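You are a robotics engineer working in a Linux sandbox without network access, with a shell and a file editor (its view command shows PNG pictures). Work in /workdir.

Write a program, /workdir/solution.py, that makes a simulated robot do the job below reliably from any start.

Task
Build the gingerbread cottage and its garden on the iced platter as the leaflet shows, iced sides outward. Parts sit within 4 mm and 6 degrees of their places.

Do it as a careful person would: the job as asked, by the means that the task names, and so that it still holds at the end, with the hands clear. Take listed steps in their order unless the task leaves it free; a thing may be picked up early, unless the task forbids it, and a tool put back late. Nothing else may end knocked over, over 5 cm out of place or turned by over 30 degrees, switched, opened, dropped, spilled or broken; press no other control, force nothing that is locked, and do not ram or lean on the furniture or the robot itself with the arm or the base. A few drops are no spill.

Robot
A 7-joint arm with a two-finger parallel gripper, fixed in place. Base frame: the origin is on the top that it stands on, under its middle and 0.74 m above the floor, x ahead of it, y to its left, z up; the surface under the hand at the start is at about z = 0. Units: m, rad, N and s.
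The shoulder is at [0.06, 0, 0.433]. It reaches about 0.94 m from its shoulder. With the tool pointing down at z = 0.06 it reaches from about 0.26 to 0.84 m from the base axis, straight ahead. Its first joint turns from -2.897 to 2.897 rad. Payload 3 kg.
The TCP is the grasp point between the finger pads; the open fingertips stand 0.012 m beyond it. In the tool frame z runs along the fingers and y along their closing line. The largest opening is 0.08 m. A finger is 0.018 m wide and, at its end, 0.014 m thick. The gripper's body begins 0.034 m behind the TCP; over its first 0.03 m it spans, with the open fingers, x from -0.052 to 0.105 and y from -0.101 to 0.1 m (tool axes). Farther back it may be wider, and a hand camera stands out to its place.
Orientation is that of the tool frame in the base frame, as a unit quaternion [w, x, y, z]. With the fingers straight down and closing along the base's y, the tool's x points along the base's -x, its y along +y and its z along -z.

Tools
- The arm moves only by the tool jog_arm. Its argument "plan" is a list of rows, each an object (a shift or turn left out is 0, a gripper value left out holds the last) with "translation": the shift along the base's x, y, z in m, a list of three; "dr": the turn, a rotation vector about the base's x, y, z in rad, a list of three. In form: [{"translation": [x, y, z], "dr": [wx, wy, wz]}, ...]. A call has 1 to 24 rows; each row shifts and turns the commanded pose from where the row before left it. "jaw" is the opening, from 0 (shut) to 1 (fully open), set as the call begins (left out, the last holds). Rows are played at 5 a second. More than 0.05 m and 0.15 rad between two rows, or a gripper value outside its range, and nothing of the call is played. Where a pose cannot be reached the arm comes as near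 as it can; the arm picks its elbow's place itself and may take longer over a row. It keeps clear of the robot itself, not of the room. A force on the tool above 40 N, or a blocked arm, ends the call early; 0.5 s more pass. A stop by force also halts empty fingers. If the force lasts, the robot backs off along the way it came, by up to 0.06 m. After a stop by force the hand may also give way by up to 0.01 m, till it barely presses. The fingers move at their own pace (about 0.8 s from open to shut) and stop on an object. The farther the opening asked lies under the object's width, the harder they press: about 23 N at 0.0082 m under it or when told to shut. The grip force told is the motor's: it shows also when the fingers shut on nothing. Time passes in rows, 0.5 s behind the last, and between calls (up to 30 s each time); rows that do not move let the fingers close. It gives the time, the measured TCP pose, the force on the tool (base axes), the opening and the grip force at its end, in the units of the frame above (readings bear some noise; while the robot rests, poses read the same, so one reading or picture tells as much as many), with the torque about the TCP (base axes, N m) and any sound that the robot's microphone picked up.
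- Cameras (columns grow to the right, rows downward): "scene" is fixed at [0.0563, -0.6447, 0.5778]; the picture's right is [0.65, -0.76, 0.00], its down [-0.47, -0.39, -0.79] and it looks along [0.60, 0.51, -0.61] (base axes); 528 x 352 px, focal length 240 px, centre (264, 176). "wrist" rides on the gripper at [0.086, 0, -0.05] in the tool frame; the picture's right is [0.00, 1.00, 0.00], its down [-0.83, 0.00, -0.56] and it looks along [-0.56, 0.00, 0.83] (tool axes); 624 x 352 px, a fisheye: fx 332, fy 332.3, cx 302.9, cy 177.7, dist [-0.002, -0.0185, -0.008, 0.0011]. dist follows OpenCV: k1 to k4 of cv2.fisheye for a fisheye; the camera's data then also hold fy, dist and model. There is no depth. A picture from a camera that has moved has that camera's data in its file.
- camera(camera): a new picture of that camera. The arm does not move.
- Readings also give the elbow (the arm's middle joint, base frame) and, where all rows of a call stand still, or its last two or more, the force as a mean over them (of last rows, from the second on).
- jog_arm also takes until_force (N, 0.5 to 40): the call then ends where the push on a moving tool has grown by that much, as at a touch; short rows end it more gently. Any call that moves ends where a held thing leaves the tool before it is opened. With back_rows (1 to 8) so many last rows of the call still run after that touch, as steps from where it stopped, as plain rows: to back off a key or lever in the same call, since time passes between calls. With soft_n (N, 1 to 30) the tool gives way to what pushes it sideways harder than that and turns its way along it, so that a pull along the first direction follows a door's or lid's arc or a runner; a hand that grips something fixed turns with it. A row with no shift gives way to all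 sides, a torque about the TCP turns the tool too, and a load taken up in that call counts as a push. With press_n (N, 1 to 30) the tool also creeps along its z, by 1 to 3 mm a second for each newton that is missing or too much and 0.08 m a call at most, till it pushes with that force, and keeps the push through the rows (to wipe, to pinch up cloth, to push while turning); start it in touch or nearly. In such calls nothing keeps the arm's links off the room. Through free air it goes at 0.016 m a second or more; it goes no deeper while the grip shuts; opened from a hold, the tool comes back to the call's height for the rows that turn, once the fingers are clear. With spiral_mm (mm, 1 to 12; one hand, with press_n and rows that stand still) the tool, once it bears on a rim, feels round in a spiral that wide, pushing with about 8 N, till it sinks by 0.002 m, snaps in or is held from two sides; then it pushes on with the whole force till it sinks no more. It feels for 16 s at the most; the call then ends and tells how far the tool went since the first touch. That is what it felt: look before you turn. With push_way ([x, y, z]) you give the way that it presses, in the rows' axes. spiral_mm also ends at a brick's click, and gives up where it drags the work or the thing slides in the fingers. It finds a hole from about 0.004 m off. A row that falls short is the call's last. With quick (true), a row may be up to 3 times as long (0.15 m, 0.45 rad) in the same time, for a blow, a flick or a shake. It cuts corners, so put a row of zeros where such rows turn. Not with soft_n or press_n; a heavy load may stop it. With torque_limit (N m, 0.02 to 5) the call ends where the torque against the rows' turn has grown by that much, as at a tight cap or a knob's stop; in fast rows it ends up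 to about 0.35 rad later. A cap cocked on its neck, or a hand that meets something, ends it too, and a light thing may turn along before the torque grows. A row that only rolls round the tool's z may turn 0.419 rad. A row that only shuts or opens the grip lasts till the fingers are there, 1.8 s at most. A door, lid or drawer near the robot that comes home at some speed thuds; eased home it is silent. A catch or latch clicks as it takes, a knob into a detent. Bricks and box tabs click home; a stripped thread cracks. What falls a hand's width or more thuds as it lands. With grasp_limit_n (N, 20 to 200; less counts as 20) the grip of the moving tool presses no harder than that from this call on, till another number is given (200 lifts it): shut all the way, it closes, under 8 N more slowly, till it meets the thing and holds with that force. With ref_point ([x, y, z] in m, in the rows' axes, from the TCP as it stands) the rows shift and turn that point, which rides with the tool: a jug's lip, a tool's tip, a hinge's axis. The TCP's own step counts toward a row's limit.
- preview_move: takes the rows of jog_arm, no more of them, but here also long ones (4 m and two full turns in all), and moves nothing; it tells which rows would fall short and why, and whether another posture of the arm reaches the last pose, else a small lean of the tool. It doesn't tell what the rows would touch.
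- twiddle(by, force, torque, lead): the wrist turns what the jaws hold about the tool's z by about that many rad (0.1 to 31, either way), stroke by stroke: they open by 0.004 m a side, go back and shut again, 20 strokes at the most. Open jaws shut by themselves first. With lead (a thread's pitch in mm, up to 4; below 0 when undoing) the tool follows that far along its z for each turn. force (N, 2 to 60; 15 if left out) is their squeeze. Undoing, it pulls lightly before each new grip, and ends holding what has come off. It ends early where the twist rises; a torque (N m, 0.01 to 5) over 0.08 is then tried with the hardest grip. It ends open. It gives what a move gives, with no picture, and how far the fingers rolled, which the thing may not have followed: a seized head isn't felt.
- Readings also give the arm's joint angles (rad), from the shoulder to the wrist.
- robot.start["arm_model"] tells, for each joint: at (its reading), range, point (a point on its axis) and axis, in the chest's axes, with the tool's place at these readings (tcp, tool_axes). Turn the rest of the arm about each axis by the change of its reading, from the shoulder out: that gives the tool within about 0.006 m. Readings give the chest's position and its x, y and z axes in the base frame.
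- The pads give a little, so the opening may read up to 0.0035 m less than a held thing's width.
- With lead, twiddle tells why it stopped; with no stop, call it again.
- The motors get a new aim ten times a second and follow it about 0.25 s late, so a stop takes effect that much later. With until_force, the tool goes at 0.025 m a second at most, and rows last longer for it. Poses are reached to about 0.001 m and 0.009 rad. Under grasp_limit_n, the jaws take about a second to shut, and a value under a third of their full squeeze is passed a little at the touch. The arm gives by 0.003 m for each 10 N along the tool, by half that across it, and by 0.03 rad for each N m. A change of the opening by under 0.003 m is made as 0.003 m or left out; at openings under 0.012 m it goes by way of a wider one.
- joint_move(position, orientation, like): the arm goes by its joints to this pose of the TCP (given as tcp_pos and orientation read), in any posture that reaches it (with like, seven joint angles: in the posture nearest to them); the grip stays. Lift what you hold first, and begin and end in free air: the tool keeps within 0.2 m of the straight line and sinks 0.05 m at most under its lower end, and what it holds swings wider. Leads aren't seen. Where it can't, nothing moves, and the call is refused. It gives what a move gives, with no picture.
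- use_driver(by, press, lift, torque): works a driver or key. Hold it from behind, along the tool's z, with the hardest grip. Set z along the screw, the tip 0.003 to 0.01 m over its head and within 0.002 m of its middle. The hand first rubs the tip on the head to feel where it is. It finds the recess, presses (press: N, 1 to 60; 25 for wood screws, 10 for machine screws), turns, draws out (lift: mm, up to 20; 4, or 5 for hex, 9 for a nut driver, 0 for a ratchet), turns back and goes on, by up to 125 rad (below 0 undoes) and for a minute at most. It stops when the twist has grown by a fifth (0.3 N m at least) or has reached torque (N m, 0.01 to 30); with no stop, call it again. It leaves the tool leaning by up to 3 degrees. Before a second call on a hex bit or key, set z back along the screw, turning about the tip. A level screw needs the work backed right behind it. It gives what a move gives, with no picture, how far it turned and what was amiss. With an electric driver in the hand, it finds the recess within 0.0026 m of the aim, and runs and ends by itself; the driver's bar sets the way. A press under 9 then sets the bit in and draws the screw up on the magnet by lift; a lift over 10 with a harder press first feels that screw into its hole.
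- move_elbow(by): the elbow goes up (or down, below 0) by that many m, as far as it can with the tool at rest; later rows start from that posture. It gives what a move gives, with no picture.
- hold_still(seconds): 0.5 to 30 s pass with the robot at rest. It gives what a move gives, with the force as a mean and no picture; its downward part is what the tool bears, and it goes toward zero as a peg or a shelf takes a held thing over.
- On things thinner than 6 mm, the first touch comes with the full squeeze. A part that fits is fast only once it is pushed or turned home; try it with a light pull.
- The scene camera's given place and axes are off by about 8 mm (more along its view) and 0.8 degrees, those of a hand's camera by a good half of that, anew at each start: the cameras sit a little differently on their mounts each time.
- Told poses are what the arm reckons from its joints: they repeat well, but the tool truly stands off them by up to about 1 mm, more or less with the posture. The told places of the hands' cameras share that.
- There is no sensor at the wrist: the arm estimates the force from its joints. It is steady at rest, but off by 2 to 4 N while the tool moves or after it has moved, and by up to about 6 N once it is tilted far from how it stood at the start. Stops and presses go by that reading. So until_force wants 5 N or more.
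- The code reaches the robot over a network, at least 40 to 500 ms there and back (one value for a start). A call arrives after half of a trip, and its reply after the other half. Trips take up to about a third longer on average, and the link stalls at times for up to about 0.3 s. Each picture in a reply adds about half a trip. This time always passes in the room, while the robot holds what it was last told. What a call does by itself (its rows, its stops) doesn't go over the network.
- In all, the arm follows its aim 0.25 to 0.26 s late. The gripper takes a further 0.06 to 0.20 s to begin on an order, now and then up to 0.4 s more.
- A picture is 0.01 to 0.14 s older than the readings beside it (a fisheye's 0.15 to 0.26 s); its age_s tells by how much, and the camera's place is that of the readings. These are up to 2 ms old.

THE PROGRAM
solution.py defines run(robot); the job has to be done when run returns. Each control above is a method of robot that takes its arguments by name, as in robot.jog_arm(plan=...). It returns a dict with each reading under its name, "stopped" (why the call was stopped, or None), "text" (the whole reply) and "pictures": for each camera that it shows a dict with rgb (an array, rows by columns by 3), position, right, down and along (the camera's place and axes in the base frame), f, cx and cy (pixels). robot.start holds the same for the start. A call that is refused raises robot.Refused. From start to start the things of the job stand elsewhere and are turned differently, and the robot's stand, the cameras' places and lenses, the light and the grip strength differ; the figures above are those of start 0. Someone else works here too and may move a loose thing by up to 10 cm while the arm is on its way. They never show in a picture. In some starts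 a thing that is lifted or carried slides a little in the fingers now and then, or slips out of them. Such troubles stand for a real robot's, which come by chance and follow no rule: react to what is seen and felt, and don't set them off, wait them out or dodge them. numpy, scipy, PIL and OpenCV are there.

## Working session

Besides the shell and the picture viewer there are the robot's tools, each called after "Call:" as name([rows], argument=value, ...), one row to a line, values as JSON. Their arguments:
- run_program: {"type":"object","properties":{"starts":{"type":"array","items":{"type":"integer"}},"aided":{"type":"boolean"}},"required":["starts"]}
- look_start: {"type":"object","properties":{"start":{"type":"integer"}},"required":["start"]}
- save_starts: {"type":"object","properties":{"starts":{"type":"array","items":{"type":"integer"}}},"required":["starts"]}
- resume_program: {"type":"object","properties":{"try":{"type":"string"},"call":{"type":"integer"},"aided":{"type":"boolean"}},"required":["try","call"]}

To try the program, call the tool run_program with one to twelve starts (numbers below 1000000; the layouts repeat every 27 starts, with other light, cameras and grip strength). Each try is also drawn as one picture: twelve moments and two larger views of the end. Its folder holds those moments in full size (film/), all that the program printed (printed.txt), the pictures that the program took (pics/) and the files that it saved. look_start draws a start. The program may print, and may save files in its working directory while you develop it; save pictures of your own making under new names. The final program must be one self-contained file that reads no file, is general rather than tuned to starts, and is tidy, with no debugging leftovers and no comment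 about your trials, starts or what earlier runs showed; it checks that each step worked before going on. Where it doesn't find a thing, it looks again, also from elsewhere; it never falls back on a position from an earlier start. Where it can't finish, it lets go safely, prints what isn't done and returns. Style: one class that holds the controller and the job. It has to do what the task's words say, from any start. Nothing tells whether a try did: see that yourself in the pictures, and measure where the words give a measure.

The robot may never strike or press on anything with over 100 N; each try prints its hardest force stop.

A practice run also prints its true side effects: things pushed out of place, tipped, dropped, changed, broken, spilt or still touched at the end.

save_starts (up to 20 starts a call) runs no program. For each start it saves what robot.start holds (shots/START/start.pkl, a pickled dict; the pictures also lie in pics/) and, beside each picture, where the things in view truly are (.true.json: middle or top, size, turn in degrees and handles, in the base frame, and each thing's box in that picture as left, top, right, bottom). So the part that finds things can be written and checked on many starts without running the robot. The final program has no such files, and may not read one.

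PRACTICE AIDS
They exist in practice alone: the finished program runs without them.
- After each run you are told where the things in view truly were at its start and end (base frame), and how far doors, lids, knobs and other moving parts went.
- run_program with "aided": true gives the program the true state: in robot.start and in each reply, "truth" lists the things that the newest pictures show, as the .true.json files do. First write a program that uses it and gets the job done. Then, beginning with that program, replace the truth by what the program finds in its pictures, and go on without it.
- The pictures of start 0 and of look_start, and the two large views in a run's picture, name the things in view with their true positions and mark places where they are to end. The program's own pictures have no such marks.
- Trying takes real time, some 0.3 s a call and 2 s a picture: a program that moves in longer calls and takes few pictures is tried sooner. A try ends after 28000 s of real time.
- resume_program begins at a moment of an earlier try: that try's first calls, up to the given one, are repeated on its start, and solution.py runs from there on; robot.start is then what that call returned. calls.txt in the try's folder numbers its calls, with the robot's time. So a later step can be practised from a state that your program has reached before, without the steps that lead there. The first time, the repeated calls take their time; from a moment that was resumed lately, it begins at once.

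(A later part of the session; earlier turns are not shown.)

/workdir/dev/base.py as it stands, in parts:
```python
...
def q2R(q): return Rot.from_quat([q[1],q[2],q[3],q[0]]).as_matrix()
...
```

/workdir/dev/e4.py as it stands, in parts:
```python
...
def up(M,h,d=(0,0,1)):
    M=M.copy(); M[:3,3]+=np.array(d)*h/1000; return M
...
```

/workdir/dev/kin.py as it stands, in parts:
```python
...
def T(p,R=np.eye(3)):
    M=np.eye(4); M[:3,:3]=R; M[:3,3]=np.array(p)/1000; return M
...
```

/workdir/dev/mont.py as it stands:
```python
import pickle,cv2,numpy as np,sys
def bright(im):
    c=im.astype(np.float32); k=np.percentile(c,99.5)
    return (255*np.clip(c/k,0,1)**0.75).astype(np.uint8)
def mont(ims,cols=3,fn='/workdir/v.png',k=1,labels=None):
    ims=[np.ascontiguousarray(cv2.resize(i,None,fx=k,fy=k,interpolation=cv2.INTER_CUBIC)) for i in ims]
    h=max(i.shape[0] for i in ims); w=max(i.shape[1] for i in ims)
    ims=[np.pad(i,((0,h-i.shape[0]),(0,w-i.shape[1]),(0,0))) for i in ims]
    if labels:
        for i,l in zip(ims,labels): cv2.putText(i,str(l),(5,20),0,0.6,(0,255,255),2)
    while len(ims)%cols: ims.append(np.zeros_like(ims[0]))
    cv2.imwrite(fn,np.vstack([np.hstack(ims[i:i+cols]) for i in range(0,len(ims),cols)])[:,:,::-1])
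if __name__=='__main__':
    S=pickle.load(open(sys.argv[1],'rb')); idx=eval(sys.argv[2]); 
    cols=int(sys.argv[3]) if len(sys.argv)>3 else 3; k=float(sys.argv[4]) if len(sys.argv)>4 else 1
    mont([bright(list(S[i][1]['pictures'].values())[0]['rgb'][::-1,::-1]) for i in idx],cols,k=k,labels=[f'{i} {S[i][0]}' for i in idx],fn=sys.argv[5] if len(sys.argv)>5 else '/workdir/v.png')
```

View /workdir/v.png

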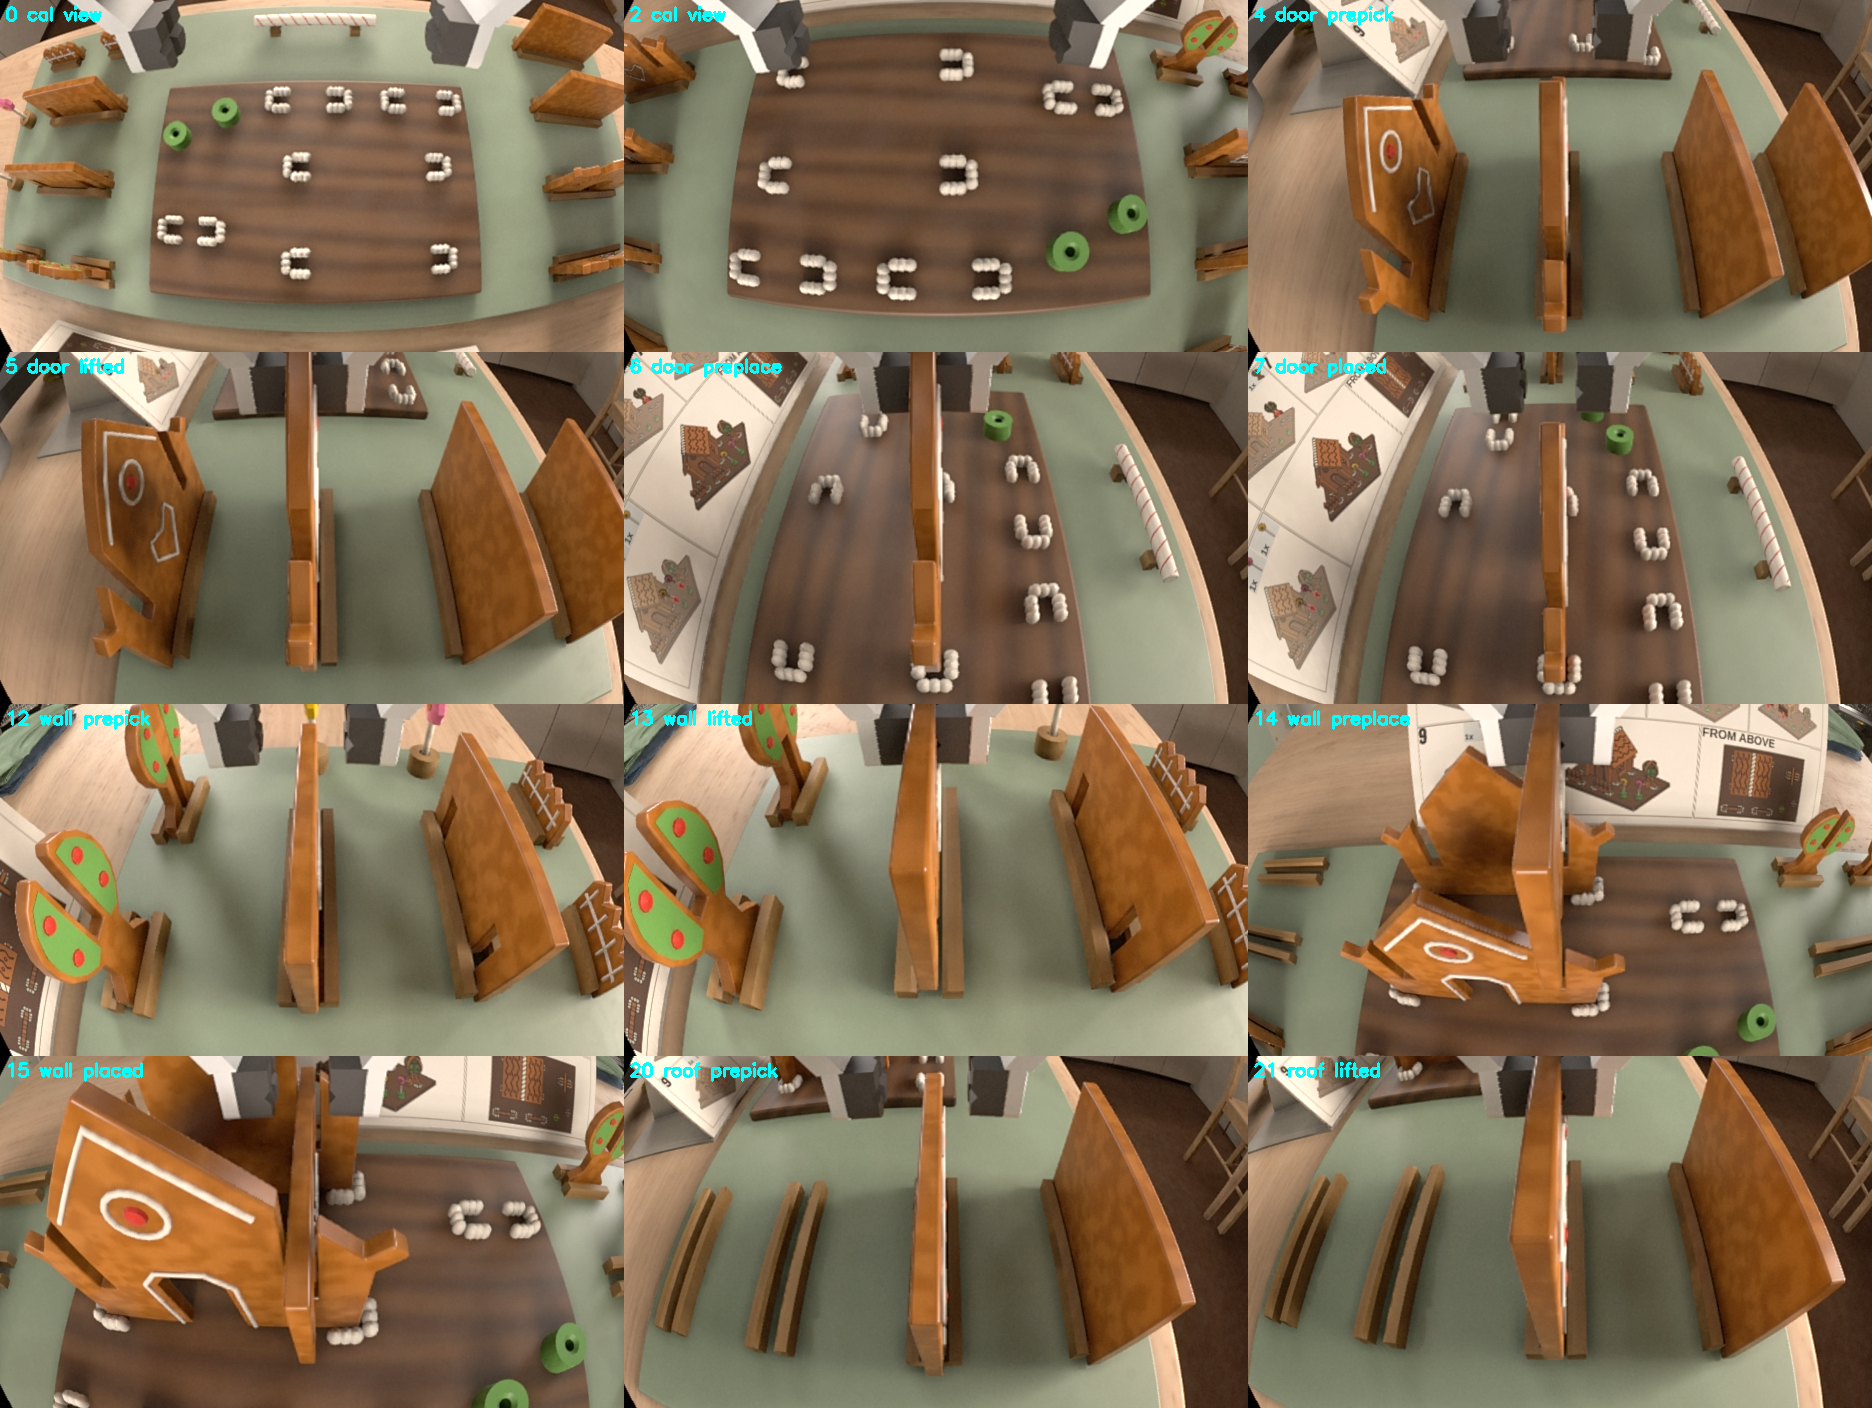

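```bash
cd /workdir/dev; ls ../runs/007_start1 ../runs/010_start1; grep -c . ../runs/0*/printed.txt; grep -il "left the tool" ../runs/*/calls.txt ../runs/*/printed.txt; head -c 900 ../runs/007_start1/printed.txt; python3 - <<'E'
import pickle,numpy as np,glob
from base import *
for f in sorted(glob.glob('../runs/0*/log.pkl')):
    W,L=pickle.load(open(f,'rb')); out=[]; ref=None
    for e in L:
        tag,job,r=e
        if tag=='grip': ref='new'; continue
        if tag=='open': ref=None
        if ref is None or job is None: continue
        tr=r['truth']; tr=tr if isinstance(tr,list) else tr['things']
        p=np.array(r['tcp_pos']); R=q2R(r['orientation'])
        c=[R.T@(np.array(t['centre'])-p)*1000 for t in tr if job in t['name']]
        if not c: continue
        c=min(c,key=np.linalg.norm)
        if isinstance(ref,str): ref=c
        elif np.linalg.norm(c-ref)>2.2: out.append((job,r['t'],tag,np.round(c-ref).tolist())); ref=c
    print(f,out[:8])
E
```

```text
../runs/007_start1:
calls.txt
film
film.png
log.pkl
pics
printed.txt
shots.pkl
solution.py

../runs/010_start1:
calls.txt
film
film.png
log.pkl
pics
printed.txt
shots.pkl
solution.py
../runs/004_start0/printed.txt:37
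../runs/005_start4/printed.txt:33
../runs/006_start0/printed.txt:121
../runs/007_start1/printed.txt:25
../runs/007_start2/printed.txt:95
../runs/007_start4/printed.txt:28
../runs/007_start9/printed.txt:28
../runs/008_start2/printed.txt:0
../runs/009_start2/printed.txt:4
../runs/010_start1/printed.txt:2
../runs/010_start10/printed.txt:1
../runs/010_start22/printed.txt:2
../runs/010_start3/printed.txt:0
../runs/010_start5/printed.txt:1
../runs/010_start9/printed.txt:0
../runs/010_start1/printed.txt
../runs/010_start10/printed.txt
door
  jump 6.8 0.0 [ 0.04  0.01 -0.04 -0.   -0.01 -0.    0.01] [ 0.1  0.2 -0.4]
   prepick [  -5. -285.   71.] 90.0 0 exp origin [  -5. -285.   12.]
  grip [-0.1 -1.   0.2] 0.0067 24.3 [1.3, -0.1, 2.2]
  jump 17.5 0.0 [-0.22  0.    0.22 -0.   -0.02  0.    0.01] [-0.1  0.9  0.4]
   preplace [ 13. -45. 102.] 90.0 0 exp origin [ 13. -45.  44.]
  in [0.7 0.1 0.2] [0.6, 0.4, -0.2]
heart
Traceback (most recent call last):
  File "solution.py", line 138, in run
    jump(hi(A),qa); ap=-A[:3,2]
    ~~~~^^^^^^^^^^
  File "solution.py", line 123, in jump
    r=note('jump',robot.joint_move(position=list(M[:3,3]),orientation=R2q(M[:3,:3]),like=list(q)))
../runs/007_start2/log.pkl [('wall', 76.7, 'line', [-2.0, 1.0, 1.0]), ('roof', 144.8, 'line', [0.0, -2.0, 1.0]), ('yellow', 332.0, 'jump', [-2.0, 1.0, 3.0]), ('pink', 362.9, 'jump', [-1.0, 1.0, 2.0])]
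../runs/007_start4/log.pkl []
../runs/007_start9/log.pkl []
../runs/010_start1/log.pkl [('door', 30.1, 'line', [0.0, -11.0, 155.0]), ('door', 32.3, 'jump', [240.0, 18.0, 1.0]), ('door', 34.2, 'line', [1.0, -1.0, -125.0]), ('door', 37.2, 'line', [-0.0, 1.0, -19.0]), ('heart', 56.5, 'jump', [248.0, 64.0, 20.0]), ('heart', 58.2, 'line', [-1.0, -2.0, -123.0]), ('heart', 61.1, 'line', [2.0, 0.0, -18.0])]
../runs/010_start10/log.pkl [('heart', 58.5, 'jump', [3.0, -7.0, 158.0]), ('heart', 62.5, 'line', [146.0, -18.0, -127.0]), ('heart', 65.3, 'line', [-0.0, 1.0, -19.0])]
../runs/010_start22/log.pkl [('wall', 101.6, 'jump', [1.0, -3.0, -0.0]), ('roof', 173.8, 'jump', [2.0, 2.0, -1.0]), ('stick', 241.1, 'line', [1.0, -2.0, -1.0]), ('fence', 331.8, 'jump', [-2.0, 2.0, -1.0]), ('yellow', 397.8, 'jump', [3.0, -1.0, 0.0]), ('yellow', 406.2, 'line', [-1.0, -2.0, 0.0])]
../runs/010_start3/log.pkl []
../runs/010_start5/log.pkl []
../runs/010_start9/log.pkl []
```

View /workdir/m_wrist.png

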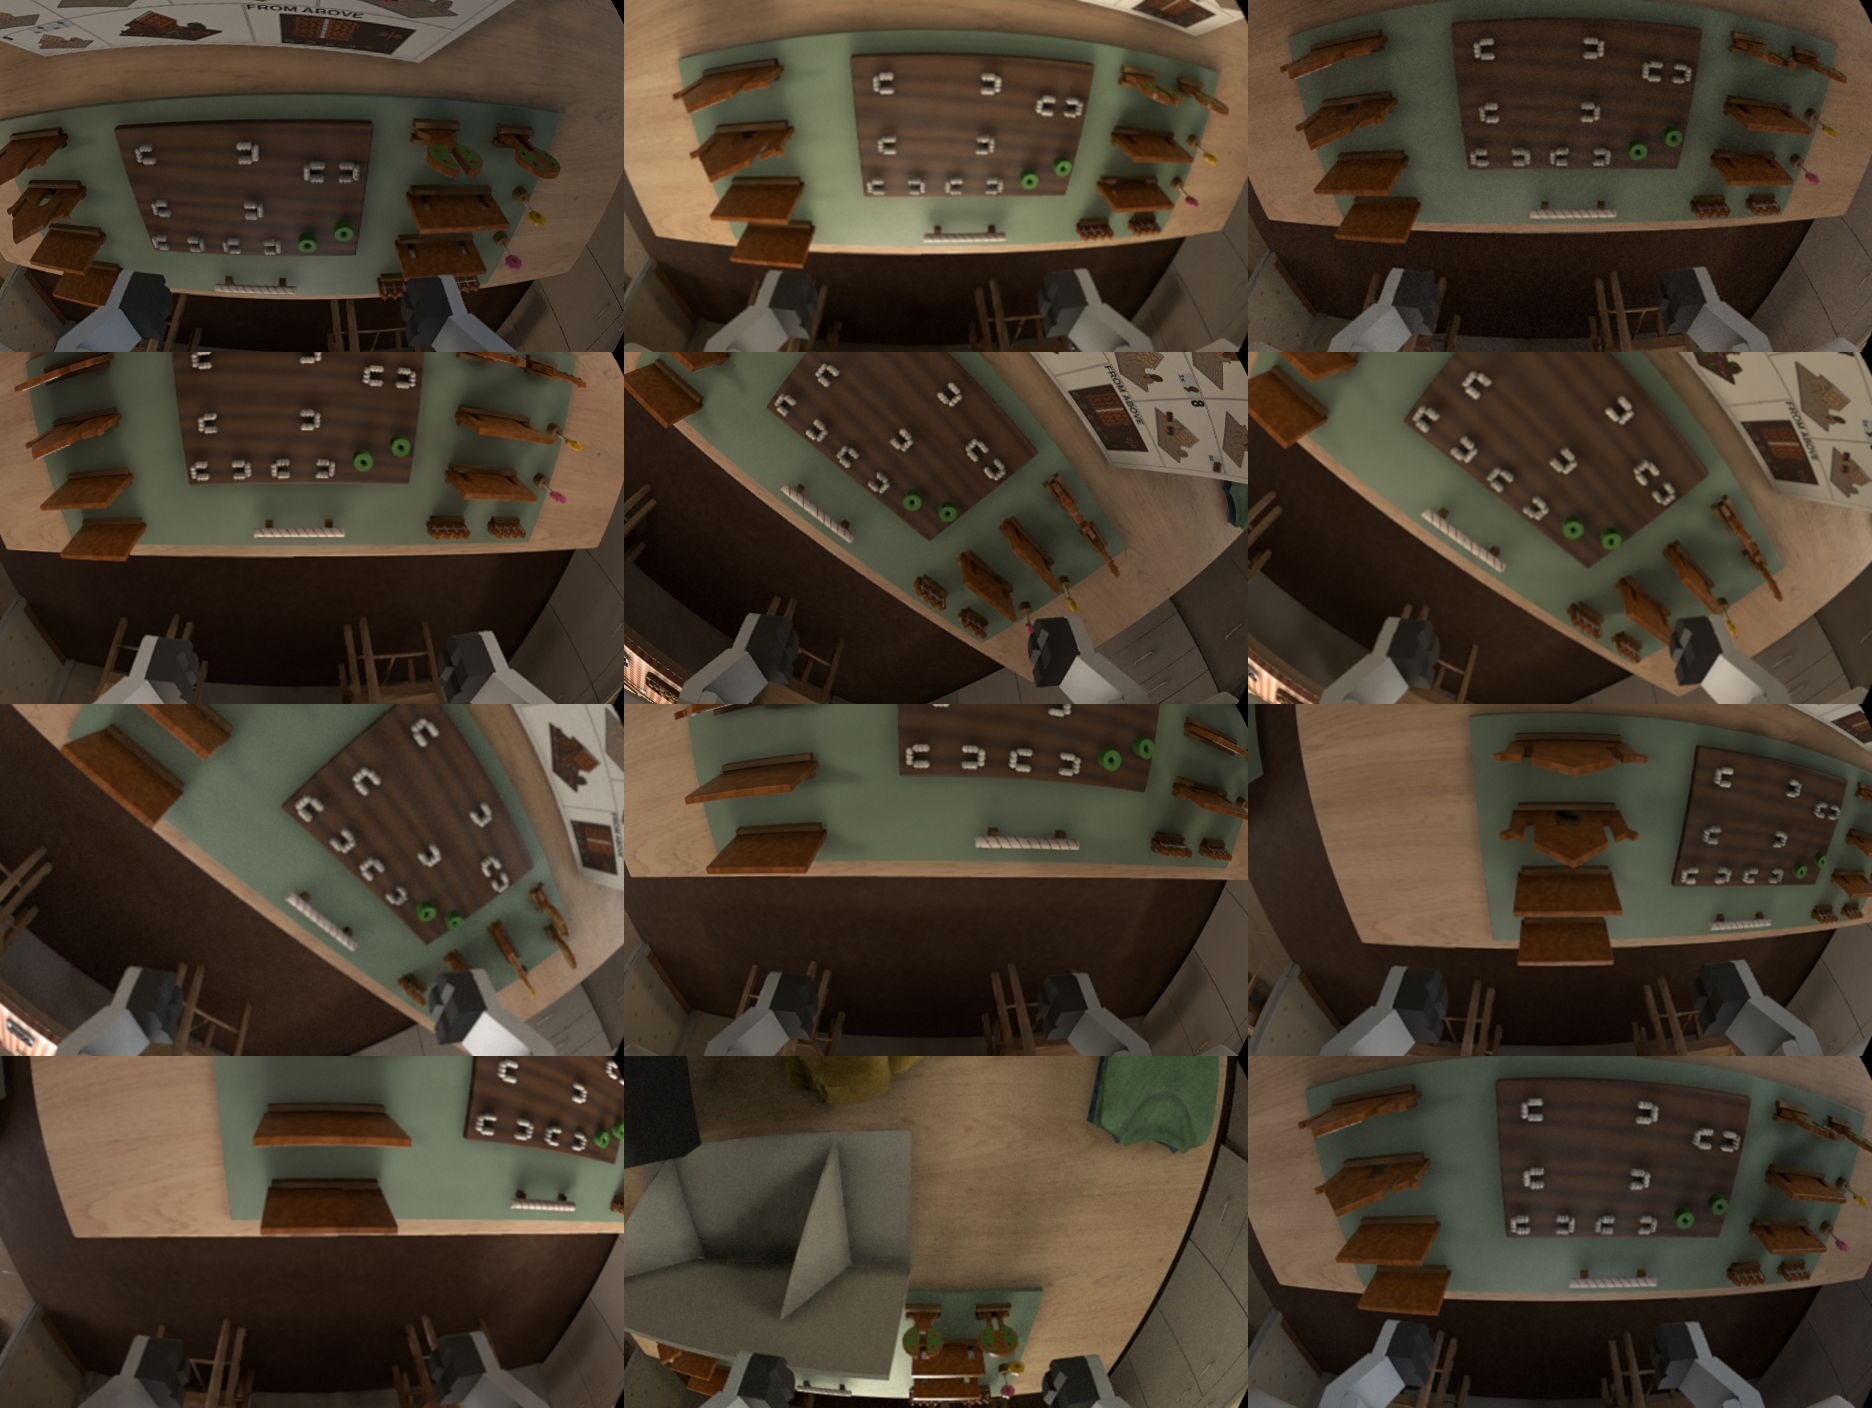

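```bash
cd /workdir; grep -n -i "crack\|snap\|broke" runs/*/printed.txt runs/*/calls.txt | cut -c1-260 | head; grep -n -A8 "^fence" runs/006_start0/printed.txt | cut -c1-200 | head -24; head -5 runs/010_start1/calls.txt | cut -c1-200; python3 - <<'E'
import json,glob
f=sorted(glob.glob('/workdir/shots/0/pics/*wrist*.true.json'))[0]
d=json.load(open(f)); d=d if isinstance(d,list) else d['things']
for t in d: print(str(t)[:230])
E
```

```text
86:fence
87-  jump 274.8 0.0 [ 0.01  0.   -0.01  0.    0.02 -0.   -0.01] [-0.3 -0.2  0. ]
88-   prepick [160. 210.  31.] 90.0 0 exp origin [160. 210.  12.]
89-  grip [-0.2 -0.1  1.1] 0.0526 20.1 [0.1, -1.3, 1.2]
90-   lifted [161. 210.  55.] 90.0 0 exp origin [160. 210.  37.]
91-  jump 291.6 0.0 [-0.04  0.    0.04 -0.   -0.02  0.    0.01] [ 0.3 -0.3  0.3]
92-   preplace [72.  5. 60.] -90.0 0 exp origin [73.  5. 44.]
93-  in [ 0.9 -0.1  2.2] [-0.8, -3.0, 7.2]
94-   placed [72.  4. 43.] -90.0 0 exp origin [73.  5. 24.]
95:fence
96-  jump 310.8 0.0 [-0.03 -0.    0.05  0.   -0.04 -0.02  0.01] [-0.2  0.1 -0.5]
97-   prepick [160. 315.  31.] 90.0 0 exp origin [160. 315.  12.]
98-  grip [-0.3  0.1 -0.7] 0.0068 22.7 [3.3, -2.5, 2.8]
99-   lifted [160. 317.  55.] 90.0 0 exp origin [160. 315.  37.]
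100-  jump 324.7 0.0 [-0.  0.  0. -0. -0.  0.  0.] [-0.1 -0.3  0.2]
101-   preplace [ 72. -94.  62.] 90.0 0 exp origin [ 73. -95.  44.]
102-  in [-0.4 -0.8 -0. ] [2.8, -4.3, 0.9]
103-   placed [ 73. -94.  43.] 90.0 0 exp origin [ 73. -95.  24.]
1 1.2 s jog_arm
2 2.9 s jog_arm
3 4.2 s joint_move
4 5.1 s jog_arm
5 5.2 s camera
{'name': 'gingerbread door gable', 'centre': [0.515, -0.05, 0.071], 'size': [0.141, 0.008, 0.118], 'yaw': 90.0, 'tilt': 0, 'foot_top_z': [0.012, 0.13], 'box': [6, 185, 91, 257]}
{'name': 'gingerbread heart gable', 'centre': [0.435, -0.05, 0.071], 'size': [0.141, 0.008, 0.118], 'yaw': 90.0, 'tilt': 0, 'foot_top_z': [0.012, 0.13], 'box': [-15, 133, 69, 196]}
{'name': 'gingerbread wall', 'centre': [0.52, 0.485, 0.045], 'size': [0.116, 0.008, 0.066], 'yaw': 90.0, 'tilt': 0, 'foot_top_z': [0.012, 0.078], 'box': [405, 190, 511, 236]}
{'name': 'gingerbread wall', 'centre': [0.6, 0.485, 0.045], 'size': [0.116, 0.008, 0.066], 'yaw': 90.0, 'tilt': 0, 'foot_top_z': [0.012, 0.078], 'box': [392, 235, 490, 282]}
{'name': 'gingerbread roof', 'centre': [0.6, -0.05, 0.053], 'size': [0.12, 0.008, 0.081], 'yaw': 90.0, 'tilt': 0, 'foot_top_z': [0.012, 0.093], 'box': [26, 224, 111, 280]}
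{'name': 'gingerbread roof', 'centre': [0.68, -0.05, 0.053], 'size': [0.12, 0.008, 0.081], 'yaw': 90.0, 'tilt': 0, 'foot_top_z': [0.012, 0.093], 'box': [47, 256, 129, 313]}
{'name': 'striped candy stick', 'centre': [0.685, 0.235, 0.027], 'size': [0.012, 0.012, 0.12], 'yaw': 179.0, 'tilt': 90, 'foot_top_z': [0.021, 0.033], 'box': [215, 284, 297, 294]}
{'name': 'forked gingerbread tree', 'centre': [0.435, 0.445, 0.056], 'size': [0.056, 0.008, 0.087], 'yaw': 90.0, 'tilt': 0, 'foot_top_z': [0.012, 0.099], 'box': [415, 130, 484, 179]}
{'name': 'arched gingerbread tree', 'centre': [0.435, 0.55, 0.056], 'size': [0.056, 0.008, 0.087], 'yaw': 90.0, 'tilt': 0, 'foot_top_z': [0.012, 0.099], 'box': [497, 132, 560, 179]}
{'name': 'gingerbread fence', 'centre': [0.68, 0.445, 0.031], 'size': [0.06, 0.008, 0.038], 'yaw': 90.0, 'tilt': 0, 'foot_top_z': [0.012, 0.05], 'box': [375, 276, 408, 301]}
{'name': 'gingerbread fence', 'centre': [0.68, 0.55, 0.031], 'size': [0.06, 0.008, 0.038], 'yaw': 90.0, 'tilt': 0, 'foot_top_z': [0.012, 0.05], 'box': [453, 274, 482, 295]}
{'name': 'yellow flower lollipop', 'centre': [0.52, 0.595, 0.046], 'size': [0.026, 0.008, 0.068], 'yaw': 90.0, 'tilt': 0, 'foot_top_z': [0.012, 0.08], 'box': [520, 197, 548, 229]}
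{'name': 'pink flower lollipop', 'centre': [0.6, 0.595, 0.046], 'size': [0.026, 0.008, 0.068], 'yaw': 90.0, 'tilt': 0, 'foot_top_z': [0.012, 0.08], 'box': [499, 239, 525, 273]}
{'name': 'gingerbread cottage leaflet', 'centre': [0.251, 0.218, 0.133], 'size': [0.42, 0.193, 0.265], 'yaw': 85.0, 'tilt': 0, 'foot_top_z': [0.0, 0.265], 'box': [-52, -95, 658, 116]}
{'name': 'iced platter', 'centre': [0.52, 0.235, 0.025], 'size': [0.28, 0.19, 0.026], 'yaw': 90.0, 'tilt': 0, 'foot_top_z': [0.012, 0.038], 'box': [114, 120, 374, 255]}
{'name': 'green pastry board', 'centre': [0.56, 0.235, 0.014], 'size': [0.78, 0.32, 0.028], 'yaw': 90.0, 'tilt': 0, 'foot_top_z': [0.0, 0.028], 'box': [-7, 111, 560, 272]}
```

```bash
cd /workdir/dev; python3 - <<'E'
import pickle,numpy as np,glob
from base import *
for f in sorted(glob.glob('../runs/010*/log.pkl')):
    W,L=pickle.load(open(f,'rb')); Wi=np.linalg.inv(W); print(f)
    for i,(tag,job,r) in enumerate(L):
        if tag=='open' and job in('yellow','pink'):
            s=''
            for k in(-2,-1,0,1,2):
                r=L[i+k][2]; tr=r['truth']; tr=tr if isinstance(tr,list) else tr['things']
                t=[t for t in tr if job in t['name']]
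                if t: t=t[0]; s+=f" {np.round((Wi@np.r_[t['centre'],1])[:3]*1000).astype(int)}t{t['tilt']} z{int(t['foot_top_z'][0]*1000)}"
            print(' ',job,s,L[i-1][2]['wrist_force'],L[i-1][2]['opening'])
E
python3 mont.py ../runs/010_start3/shots.pkl "[48,49,50,51,54,55]" 3 1 ../v.png
```

```text
../runs/010_start1/log.pkl
  yellow  [61 74 86]t1 z52 [60 74 60]t0 z26 [58 74 58]t4 z24 [54 78 57]t14 z22 [54 78 57]t14 z22 [0.4, -0.4, -0.2] 0.0059
  pink  [ 41 118  84]t0 z50 [ 40 118  58]t0 z24 [ 40 117  58]t0 z24 [ 40 117  58]t0 z24 [ 40 117  58]t0 z24 [1.9, 0.4, -0.1] 0.0059
../runs/010_start10/log.pkl
  yellow  [60 75 83]t0 z49 [60 75 59]t0 z25 [62 71 58]t10 z22 [62 71 58]t10 z22 [62 71 58]t10 z22 [-1.4, 1.6, 0.3] 0.0055
  pink  [ 41 119  84]t1 z50 [ 39 119  58]t0 z24 [ 42 119  58]t4 z24 [ 48 118  57]t18 z23 [ 48 118  57]t18 z23 [-1.5, -0.8, 1.3] 0.0049
../runs/010_start22/log.pkl
  yellow  [59 76 84]t0 z50 [59 76 58]t0 z24 [59 76 58]t0 z24 [60 76 58]t0 z24 [60 76 58]t0 z24 [-1.3, -0.9, 1.0] 0.007
  pink  [ 39 120  84]t0 z50 [ 40 119  60]t1 z26 [ 39 123  58]t10 z22 [ 39 123  58]t10 z22 [ 39 123  58]t10 z22 [-0.1, -1.6, 0.6] 0.0067
../runs/010_start3/log.pkl
  yellow  [60 74 86]t0 z52 [60 75 62]t0 z28 [57 79 58]t10 z22 [58 79 58]t10 z22 [58 79 58]t10 z22 [-0.5, -1.9, 1.5] 0.0061
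  pink  [ 40 117  84]t0 z50 [ 40 117  58]t0 z24 [ 39 122  58]t10 z22 [ 39 122  58]t10 z22 [ 39 122  58]t10 z22 [0.1, -2.5, 1.4] 0.007
../runs/010_start5/log.pkl
  yellow  [61 74 84]t0 z50 [59 76 58]t0 z24 [62 75 58]t4 z24 [62 79 58]t10 z22 [62 79 58]t10 z22 [0.6, -0.1, 0.7] 0.0064
  pink  [ 40 119  84]t1 z50 [ 40 119  60]t1 z26 [ 41 122  58]t10 z22 [ 41 122  58]t10 z22 [ 41 122  58]t10 z22 [1.1, 0.5, 1.1] 0.0062
../runs/010_start9/log.pkl
  yellow  [60 74 84]t0 z50 [60 74 60]t0 z25 [62 79 58]t10 z22 [62 79 58]t10 z22 [62 79 58]t10 z22 [1.8, 2.1, -1.0] 0.0062
  pink  [ 40 118  83]t1 z49 [ 40 117  58]t1 z24 [ 41 123  58]t10 z22 [ 41 123  58]t10 z22 [ 41 123  58]t10 z22 [2.0, -0.5, -0.2] 0.0065
```

View /workdir/v.png

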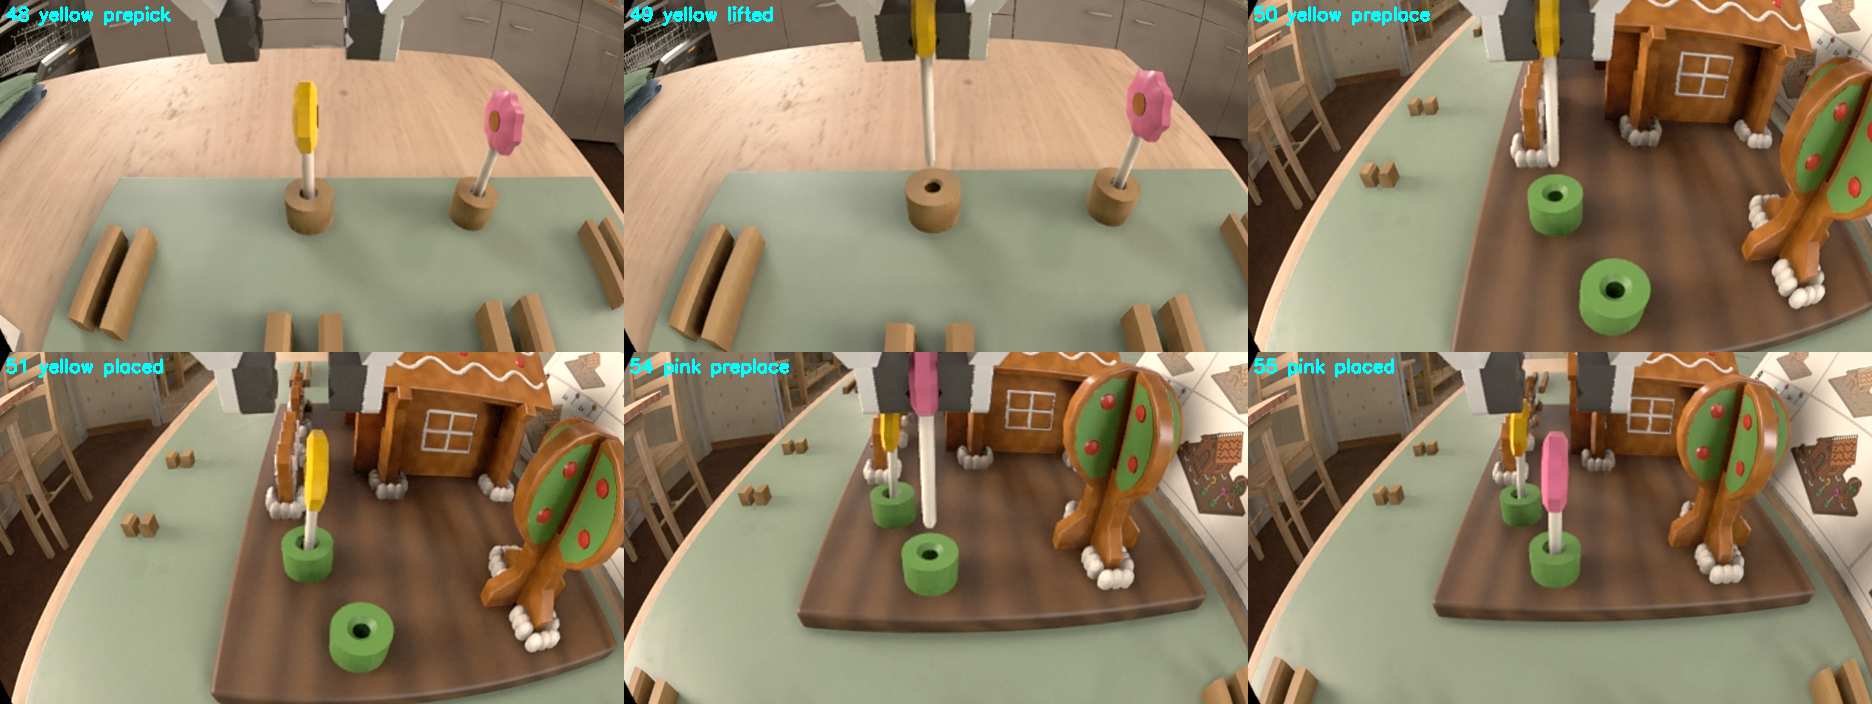

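```bash
mkdir -p /workdir/src; cd /workdir/src; cat > a_head.py <<'E'
"""Builds the gingerbread cottage and its garden on the iced platter.

Lengths are in mm, poses are 4 x 4 matrices in the base frame.  Every part is a union of
convex solids; the same model serves to find it in the hand camera's pictures, to keep the
hand clear of it and to check where it sits.  A part's frame has its origin in the middle of
its foot, x out of its iced face, y along its foot and z up.  The platter's frame has its
origin on the table under its middle, x toward the garden front and y along its long side.
"""
from itertools import product
from types import SimpleNamespace as Record

import cv2
import numpy as np
from scipy import ndimage
from scipy.spatial import ConvexHull
from scipy.spatial.transform import Rotation

inv = np.linalg.inv
norm = np.linalg.norm
UP = np.array([0.0, 0.0, 1.0])


def frame(x=0, y=0, z=0, yaw=0, pitch=0, roll=0):
    pose = np.eye(4)
    pose[:3, :3] = Rotation.from_euler("ZYX", [yaw, pitch, roll], degrees=True).as_matrix()
    pose[:3, 3] = x, y, z
    return pose


def carry_points(pose, points):
    return np.asarray(points) @ pose[:3, :3].T + pose[:3, 3]


def shifted(pose, shift):
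    return frame(*shift) @ pose


def twist(step, about=(0, 0, 0)):
    """The motion by step (a shift and a rotation vector) about a point."""
    pose = np.eye(4)
    pose[:3, :3] = cv2.Rodrigues(np.array(step[3:], float))[0]
    pose[:3, 3] = step[:3] + np.asarray(about) - pose[:3, :3] @ about
    return pose


def turn_between(start, end):
    return Rotation.from_matrix(end[:3, :3] @ start[:3, :3].T).as_rotvec()


def gap(first, second, at=(0, 0, 0)):
    """Distance (mm, at a point of the body) and angle (degrees) between two poses."""
    return (norm(carry_points(first, at) - carry_points(second, at)),
            np.degrees(norm(turn_between(first, second))))


def unit(vectors):
    return vectors / np.maximum(norm(vectors, axis=-1, keepdims=True), 1e-9)


# ---------------------------------------------------------------- shapes

DOUGH, ICING, GREEN, YELLOW, PINK, WOOD, BOARD, OTHER = range(8)


def solid(corners, colour, step=2.5):
    """A convex solid: its planes, and points along its edges with the two faces that meet there."""
    hull = ConvexHull(corners)
    edges = []
    for i, neighbours in enumerate(hull.neighbors):
        for k, j in enumerate(neighbours):
            first, second = hull.equations[i, :3], hull.equations[j, :3]
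            if i < j and first @ second < 0.9999:
                a, b = hull.points[np.delete(hull.simplices[i], k)]
                count = int(np.ceil(norm(b - a) / step))
                edges += [(a + (b - a) * (n + 0.5) / count, unit(b - a), first, second) for n in range(count)]
    centre = (hull.min_bound + hull.max_bound) / 2
    return Record(planes=np.unique(hull.equations.round(5), axis=0), edges=np.array(edges), colour=colour,
                  corners=hull.points[hull.vertices], centre=centre, radius=norm(hull.points - centre, axis=1).max())


def box(xs, ys, zs, colour, step=4):
    return solid(list(product(xs, ys, zs)), colour, step)


def slab(outline, colour=DOUGH, half=4.0, bevel=0.8):
    """A convex piece of a plate with bevelled edges, from its outline in (y, z)."""
    outline = np.array(outline, float)
    outline = outline[ConvexHull(outline).vertices]
    along = unit(np.roll(outline, -1, 0) - outline)
    after = along[:, ::-1] * [-1, 1]
    before = np.roll(after, 1, 0)
    inset = outline + bevel * (before + after) / (1 + (before * after).sum(1, keepdims=True))
    return solid([(side * x, y, z) for side in (-1, 1) for x, ring in ((half - bevel, outline), (half, inset))
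                  for y, z in ring], colour)


def turned(profile, colour, at=(0, 0, 0), sides=16):
    """A solid of revolution about z, from (radius, z) pairs."""
    angles = np.arange(sides) * 2 * np.pi / sides
    return solid([(r * np.cos(a) + at[0], r * np.sin(a) + at[1], z + at[2]) for r, z in profile for a in angles], colour)


def mirrored(*outlines):
    return [slab([(side * y, z) for y, z in outline]) for outline in outlines for side in (-1, 1)]


def rectangle(y0, y1, z0, z1):
    return [(y0, z0), (y1, z0), (y1, z1), (y0, z1)]


def depth_inside(solids, points):
    """How deep points lie in a union of solids (below zero: about how far outside)."""
    return np.max([-(points @ s.planes[:, :3].T + s.planes[:, 3]).max(-1) for s in solids], axis=0)


def shape(solids):
    edges = np.concatenate([s.edges for s in solids])
    colours = np.concatenate([np.full(len(s.edges), s.colour) for s in solids])
    corners = np.concatenate([s.corners for s in solids])
    low, high = corners.min(0), corners.max(0)
    return Record(solids=solids, edges=edges, colours=colours, corners=corners, low=low, high=high,
                  centre=(low + high) / 2, radius=norm(high - low) / 2)


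def gable(door):
    middle = [slab([(-35.3, 45), (35.3, 45), (35.3, 82.7), (0, 118), (-35.3, 82.7)])]
    sides = mirrored([(44.7, 0), (62, 0), (62, 56), (44.7, 73.3)], [(61, 52.5), (70.2, 61.5), (63.7, 68), (54.5, 59)])
    if door:
        return shape(middle + sides + mirrored(rectangle(15, 62, 0, 32), rectangle(15, 35.3, 0, 60),
                                               [(15, 36), (20, 36), (20, 50), (6, 50), (6, 45)]))
    return shape(middle + sides + [slab(rectangle(-62, 62, 0, 32)), slab(rectangle(-35.3, 35.3, 0, 60))])


def wall():
    return shape([slab(rectangle(-58, 58, 34, 66)), slab(rectangle(-33.3, 33.3, 0, 66))] + mirrored(rectangle(42.7, 58, 0, 66)))


def tree(forked):
    crown = [(28 * np.cos(a), 60 + 28 * np.sin(a)) for a in np.radians(np.linspace(-80.3, 80.3, 13))]
    sides = mirrored(crown, rectangle(4.7, 12, 0, 45), [(4.7, 0), (22, 0), (22, 10), (12, 20), (4.7, 20)])
    bridge = rectangle(-12, 12, 0, 43) if forked else [(-12, 45), (12, 45), (12, 84), (4.7, 87.6), (-4.7, 87.6), (-12, 84)]
    return shape(sides + [slab(bridge)])


def fence():
    pickets = [slab([(y - 7.5, 0), (y + 7.5, 0), (y + 7.5, 31), (y, 38), (y - 7.5, 31)]) for y in (-22.5, -7.5, 7.5, 22.5)]
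    return shape(pickets + [slab(rectangle(-30, 30, 0, 31))])


def lollipop(colour):
    head = [(12.7 * np.sin(a), 55 + 12.7 * np.cos(a)) for a in np.radians(np.arange(0, 360, 30))]
    return shape([slab(head, colour, half=3.5), turned([(1.3, 0), (2.5, 3), (2.5, 45)], ICING)])


def candy_stick():
    angles = np.radians(np.arange(0, 360, 15))
    return shape([solid([(6 * np.sin(a), y, 6 + 6 * np.cos(a)) for y in (-60, 60) for a in angles], ICING)])


SOCKETS = [(-63, -45, 66.2), (13, -45, 66.2), (-40, 100, 26.1), (73, -95, 34.2), (73, 5, 34.2)]
GUMDROPS = [(60, 75), (40, 118)]
BOARD_TOP, PLATTER_TOP = 12.0, 24.0
BEADS = np.array([(x + dx, y + end * (half - dy), 26.8) for x, y, half in SOCKETS for end in (-1, 1)
                  for dx, dy in [(side * 8.1, 6.5 + 4.3 * k) for side in (-1, 1) for k in range(3)]
                  + [(5.1 * k, 0) for k in (-1, 0, 1)]])


def platter():
    bead = [(3.65 * np.cos(a), 5.6 * np.sin(a)) for a in np.radians([-30, 0, 25, 50, 75])]
    return shape([box((-95, 95), (-140, 140), (BOARD_TOP, PLATTER_TOP), WOOD)]
                 + [turned(bead, ICING, at, 10) for at in BEADS]
                 + [turned([(11, 24), (11, 38)], GREEN, (x, y, 0), 24) for x, y in GUMDROPS])
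E
cat > /workdir/dev/data.py <<'E'
import sys,pickle,numpy as np
sys.path.insert(0,'/workdir/src')
from a_head import *
def things(tr): return tr if isinstance(tr,list) else tr['things']
SH={'door':gable(True),'heart':gable(False),'wall':wall(),'roof':shape([slab(rectangle(-60,60,0,81))]),'forked':tree(True),'arched':tree(False),'fence':fence(),'yellow':lollipop(YELLOW),'pink':lollipop(PINK),'stick':candy_stick()}
RACK=[('door',-5,-285),('heart',-85,-285),('wall',0,250),('wall',80,250),('roof',80,-285),('roof',160,-285),('stick',165,0),('forked',-85,210),('arched',-85,315),('fence',160,210),('fence',160,315),('yellow',0,360),('pink',80,360)]
def mm(M): M=M.copy(); M[:3,3]*=1000; return M
E
cd /workdir/dev; time python3 -c "
from data import *
p=platter(); print(len(p.edges),sum(len(s.planes) for s in p.solids),{k:len(v.edges) for k,v in SH.items()})
S=pickle.load(open('../runs/005_start4/shots.pkl','rb')); print([s[0] for s in S]); print(S[0][1].keys(), {k:v for k,v in S[0][1]['pictures']['wrist'].items() if k!='rgb'})
print(pickle.load(open('../shots/0/start.pkl','rb')).keys())"
```

```text
9964 3838 {'door': 2529, 'heart': 2163, 'wall': 1508, 'roof': 664, 'forked': 1484, 'arched': 1488, 'fence': 1052, 'yellow': 556, 'pink': 556, 'stick': 1200}
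['plat', 'plat', 'plat', 'plat', 'plat', 'plat', 'plat', 'plat', 'plat', 'plat', 'plat', 'stick', 'stick', 'stick', 'heart', 'heart', 'door', 'door', 'door', 'door', 'heart', 'roof', 'roof', 'wall', 'wall', 'wall', 'tree', 'tree', 'tree', 'wall', 'fence', 'fence', 'lolli']
dict_keys(['stopped', 'text', 'taken', 'truth', 'pictures', 'read']) {'position': array([ 0.4347, -0.0331,  0.2662]), 'right': array([ 0.7043,  0.7099, -0.0045]), 'down': array([ 0.6689, -0.6615,  0.3391]), 'along': array([ 0.2377, -0.2419, -0.9408]), 'f': 332.0, 'cx': 302.9, 'cy': 177.7, 'fy': 332.3, 'dist': array([-0.002 , -0.0185, -0.008 ,  0.0011]), 'model': 'fisheye', 'age_s': 0.23}
dict_keys(['stopped', 'text', 't', 'tcp_pos', 'orientation', 'wrist_force', 'wrist_torque', 'opening', 'gripper_force', 'joint angles', 'elbow', 'chest position', 'chest axes', 'pictures', 'arm_model'])
real	0m1.040s
user	0m0.872s
sys	0m0.151s
```

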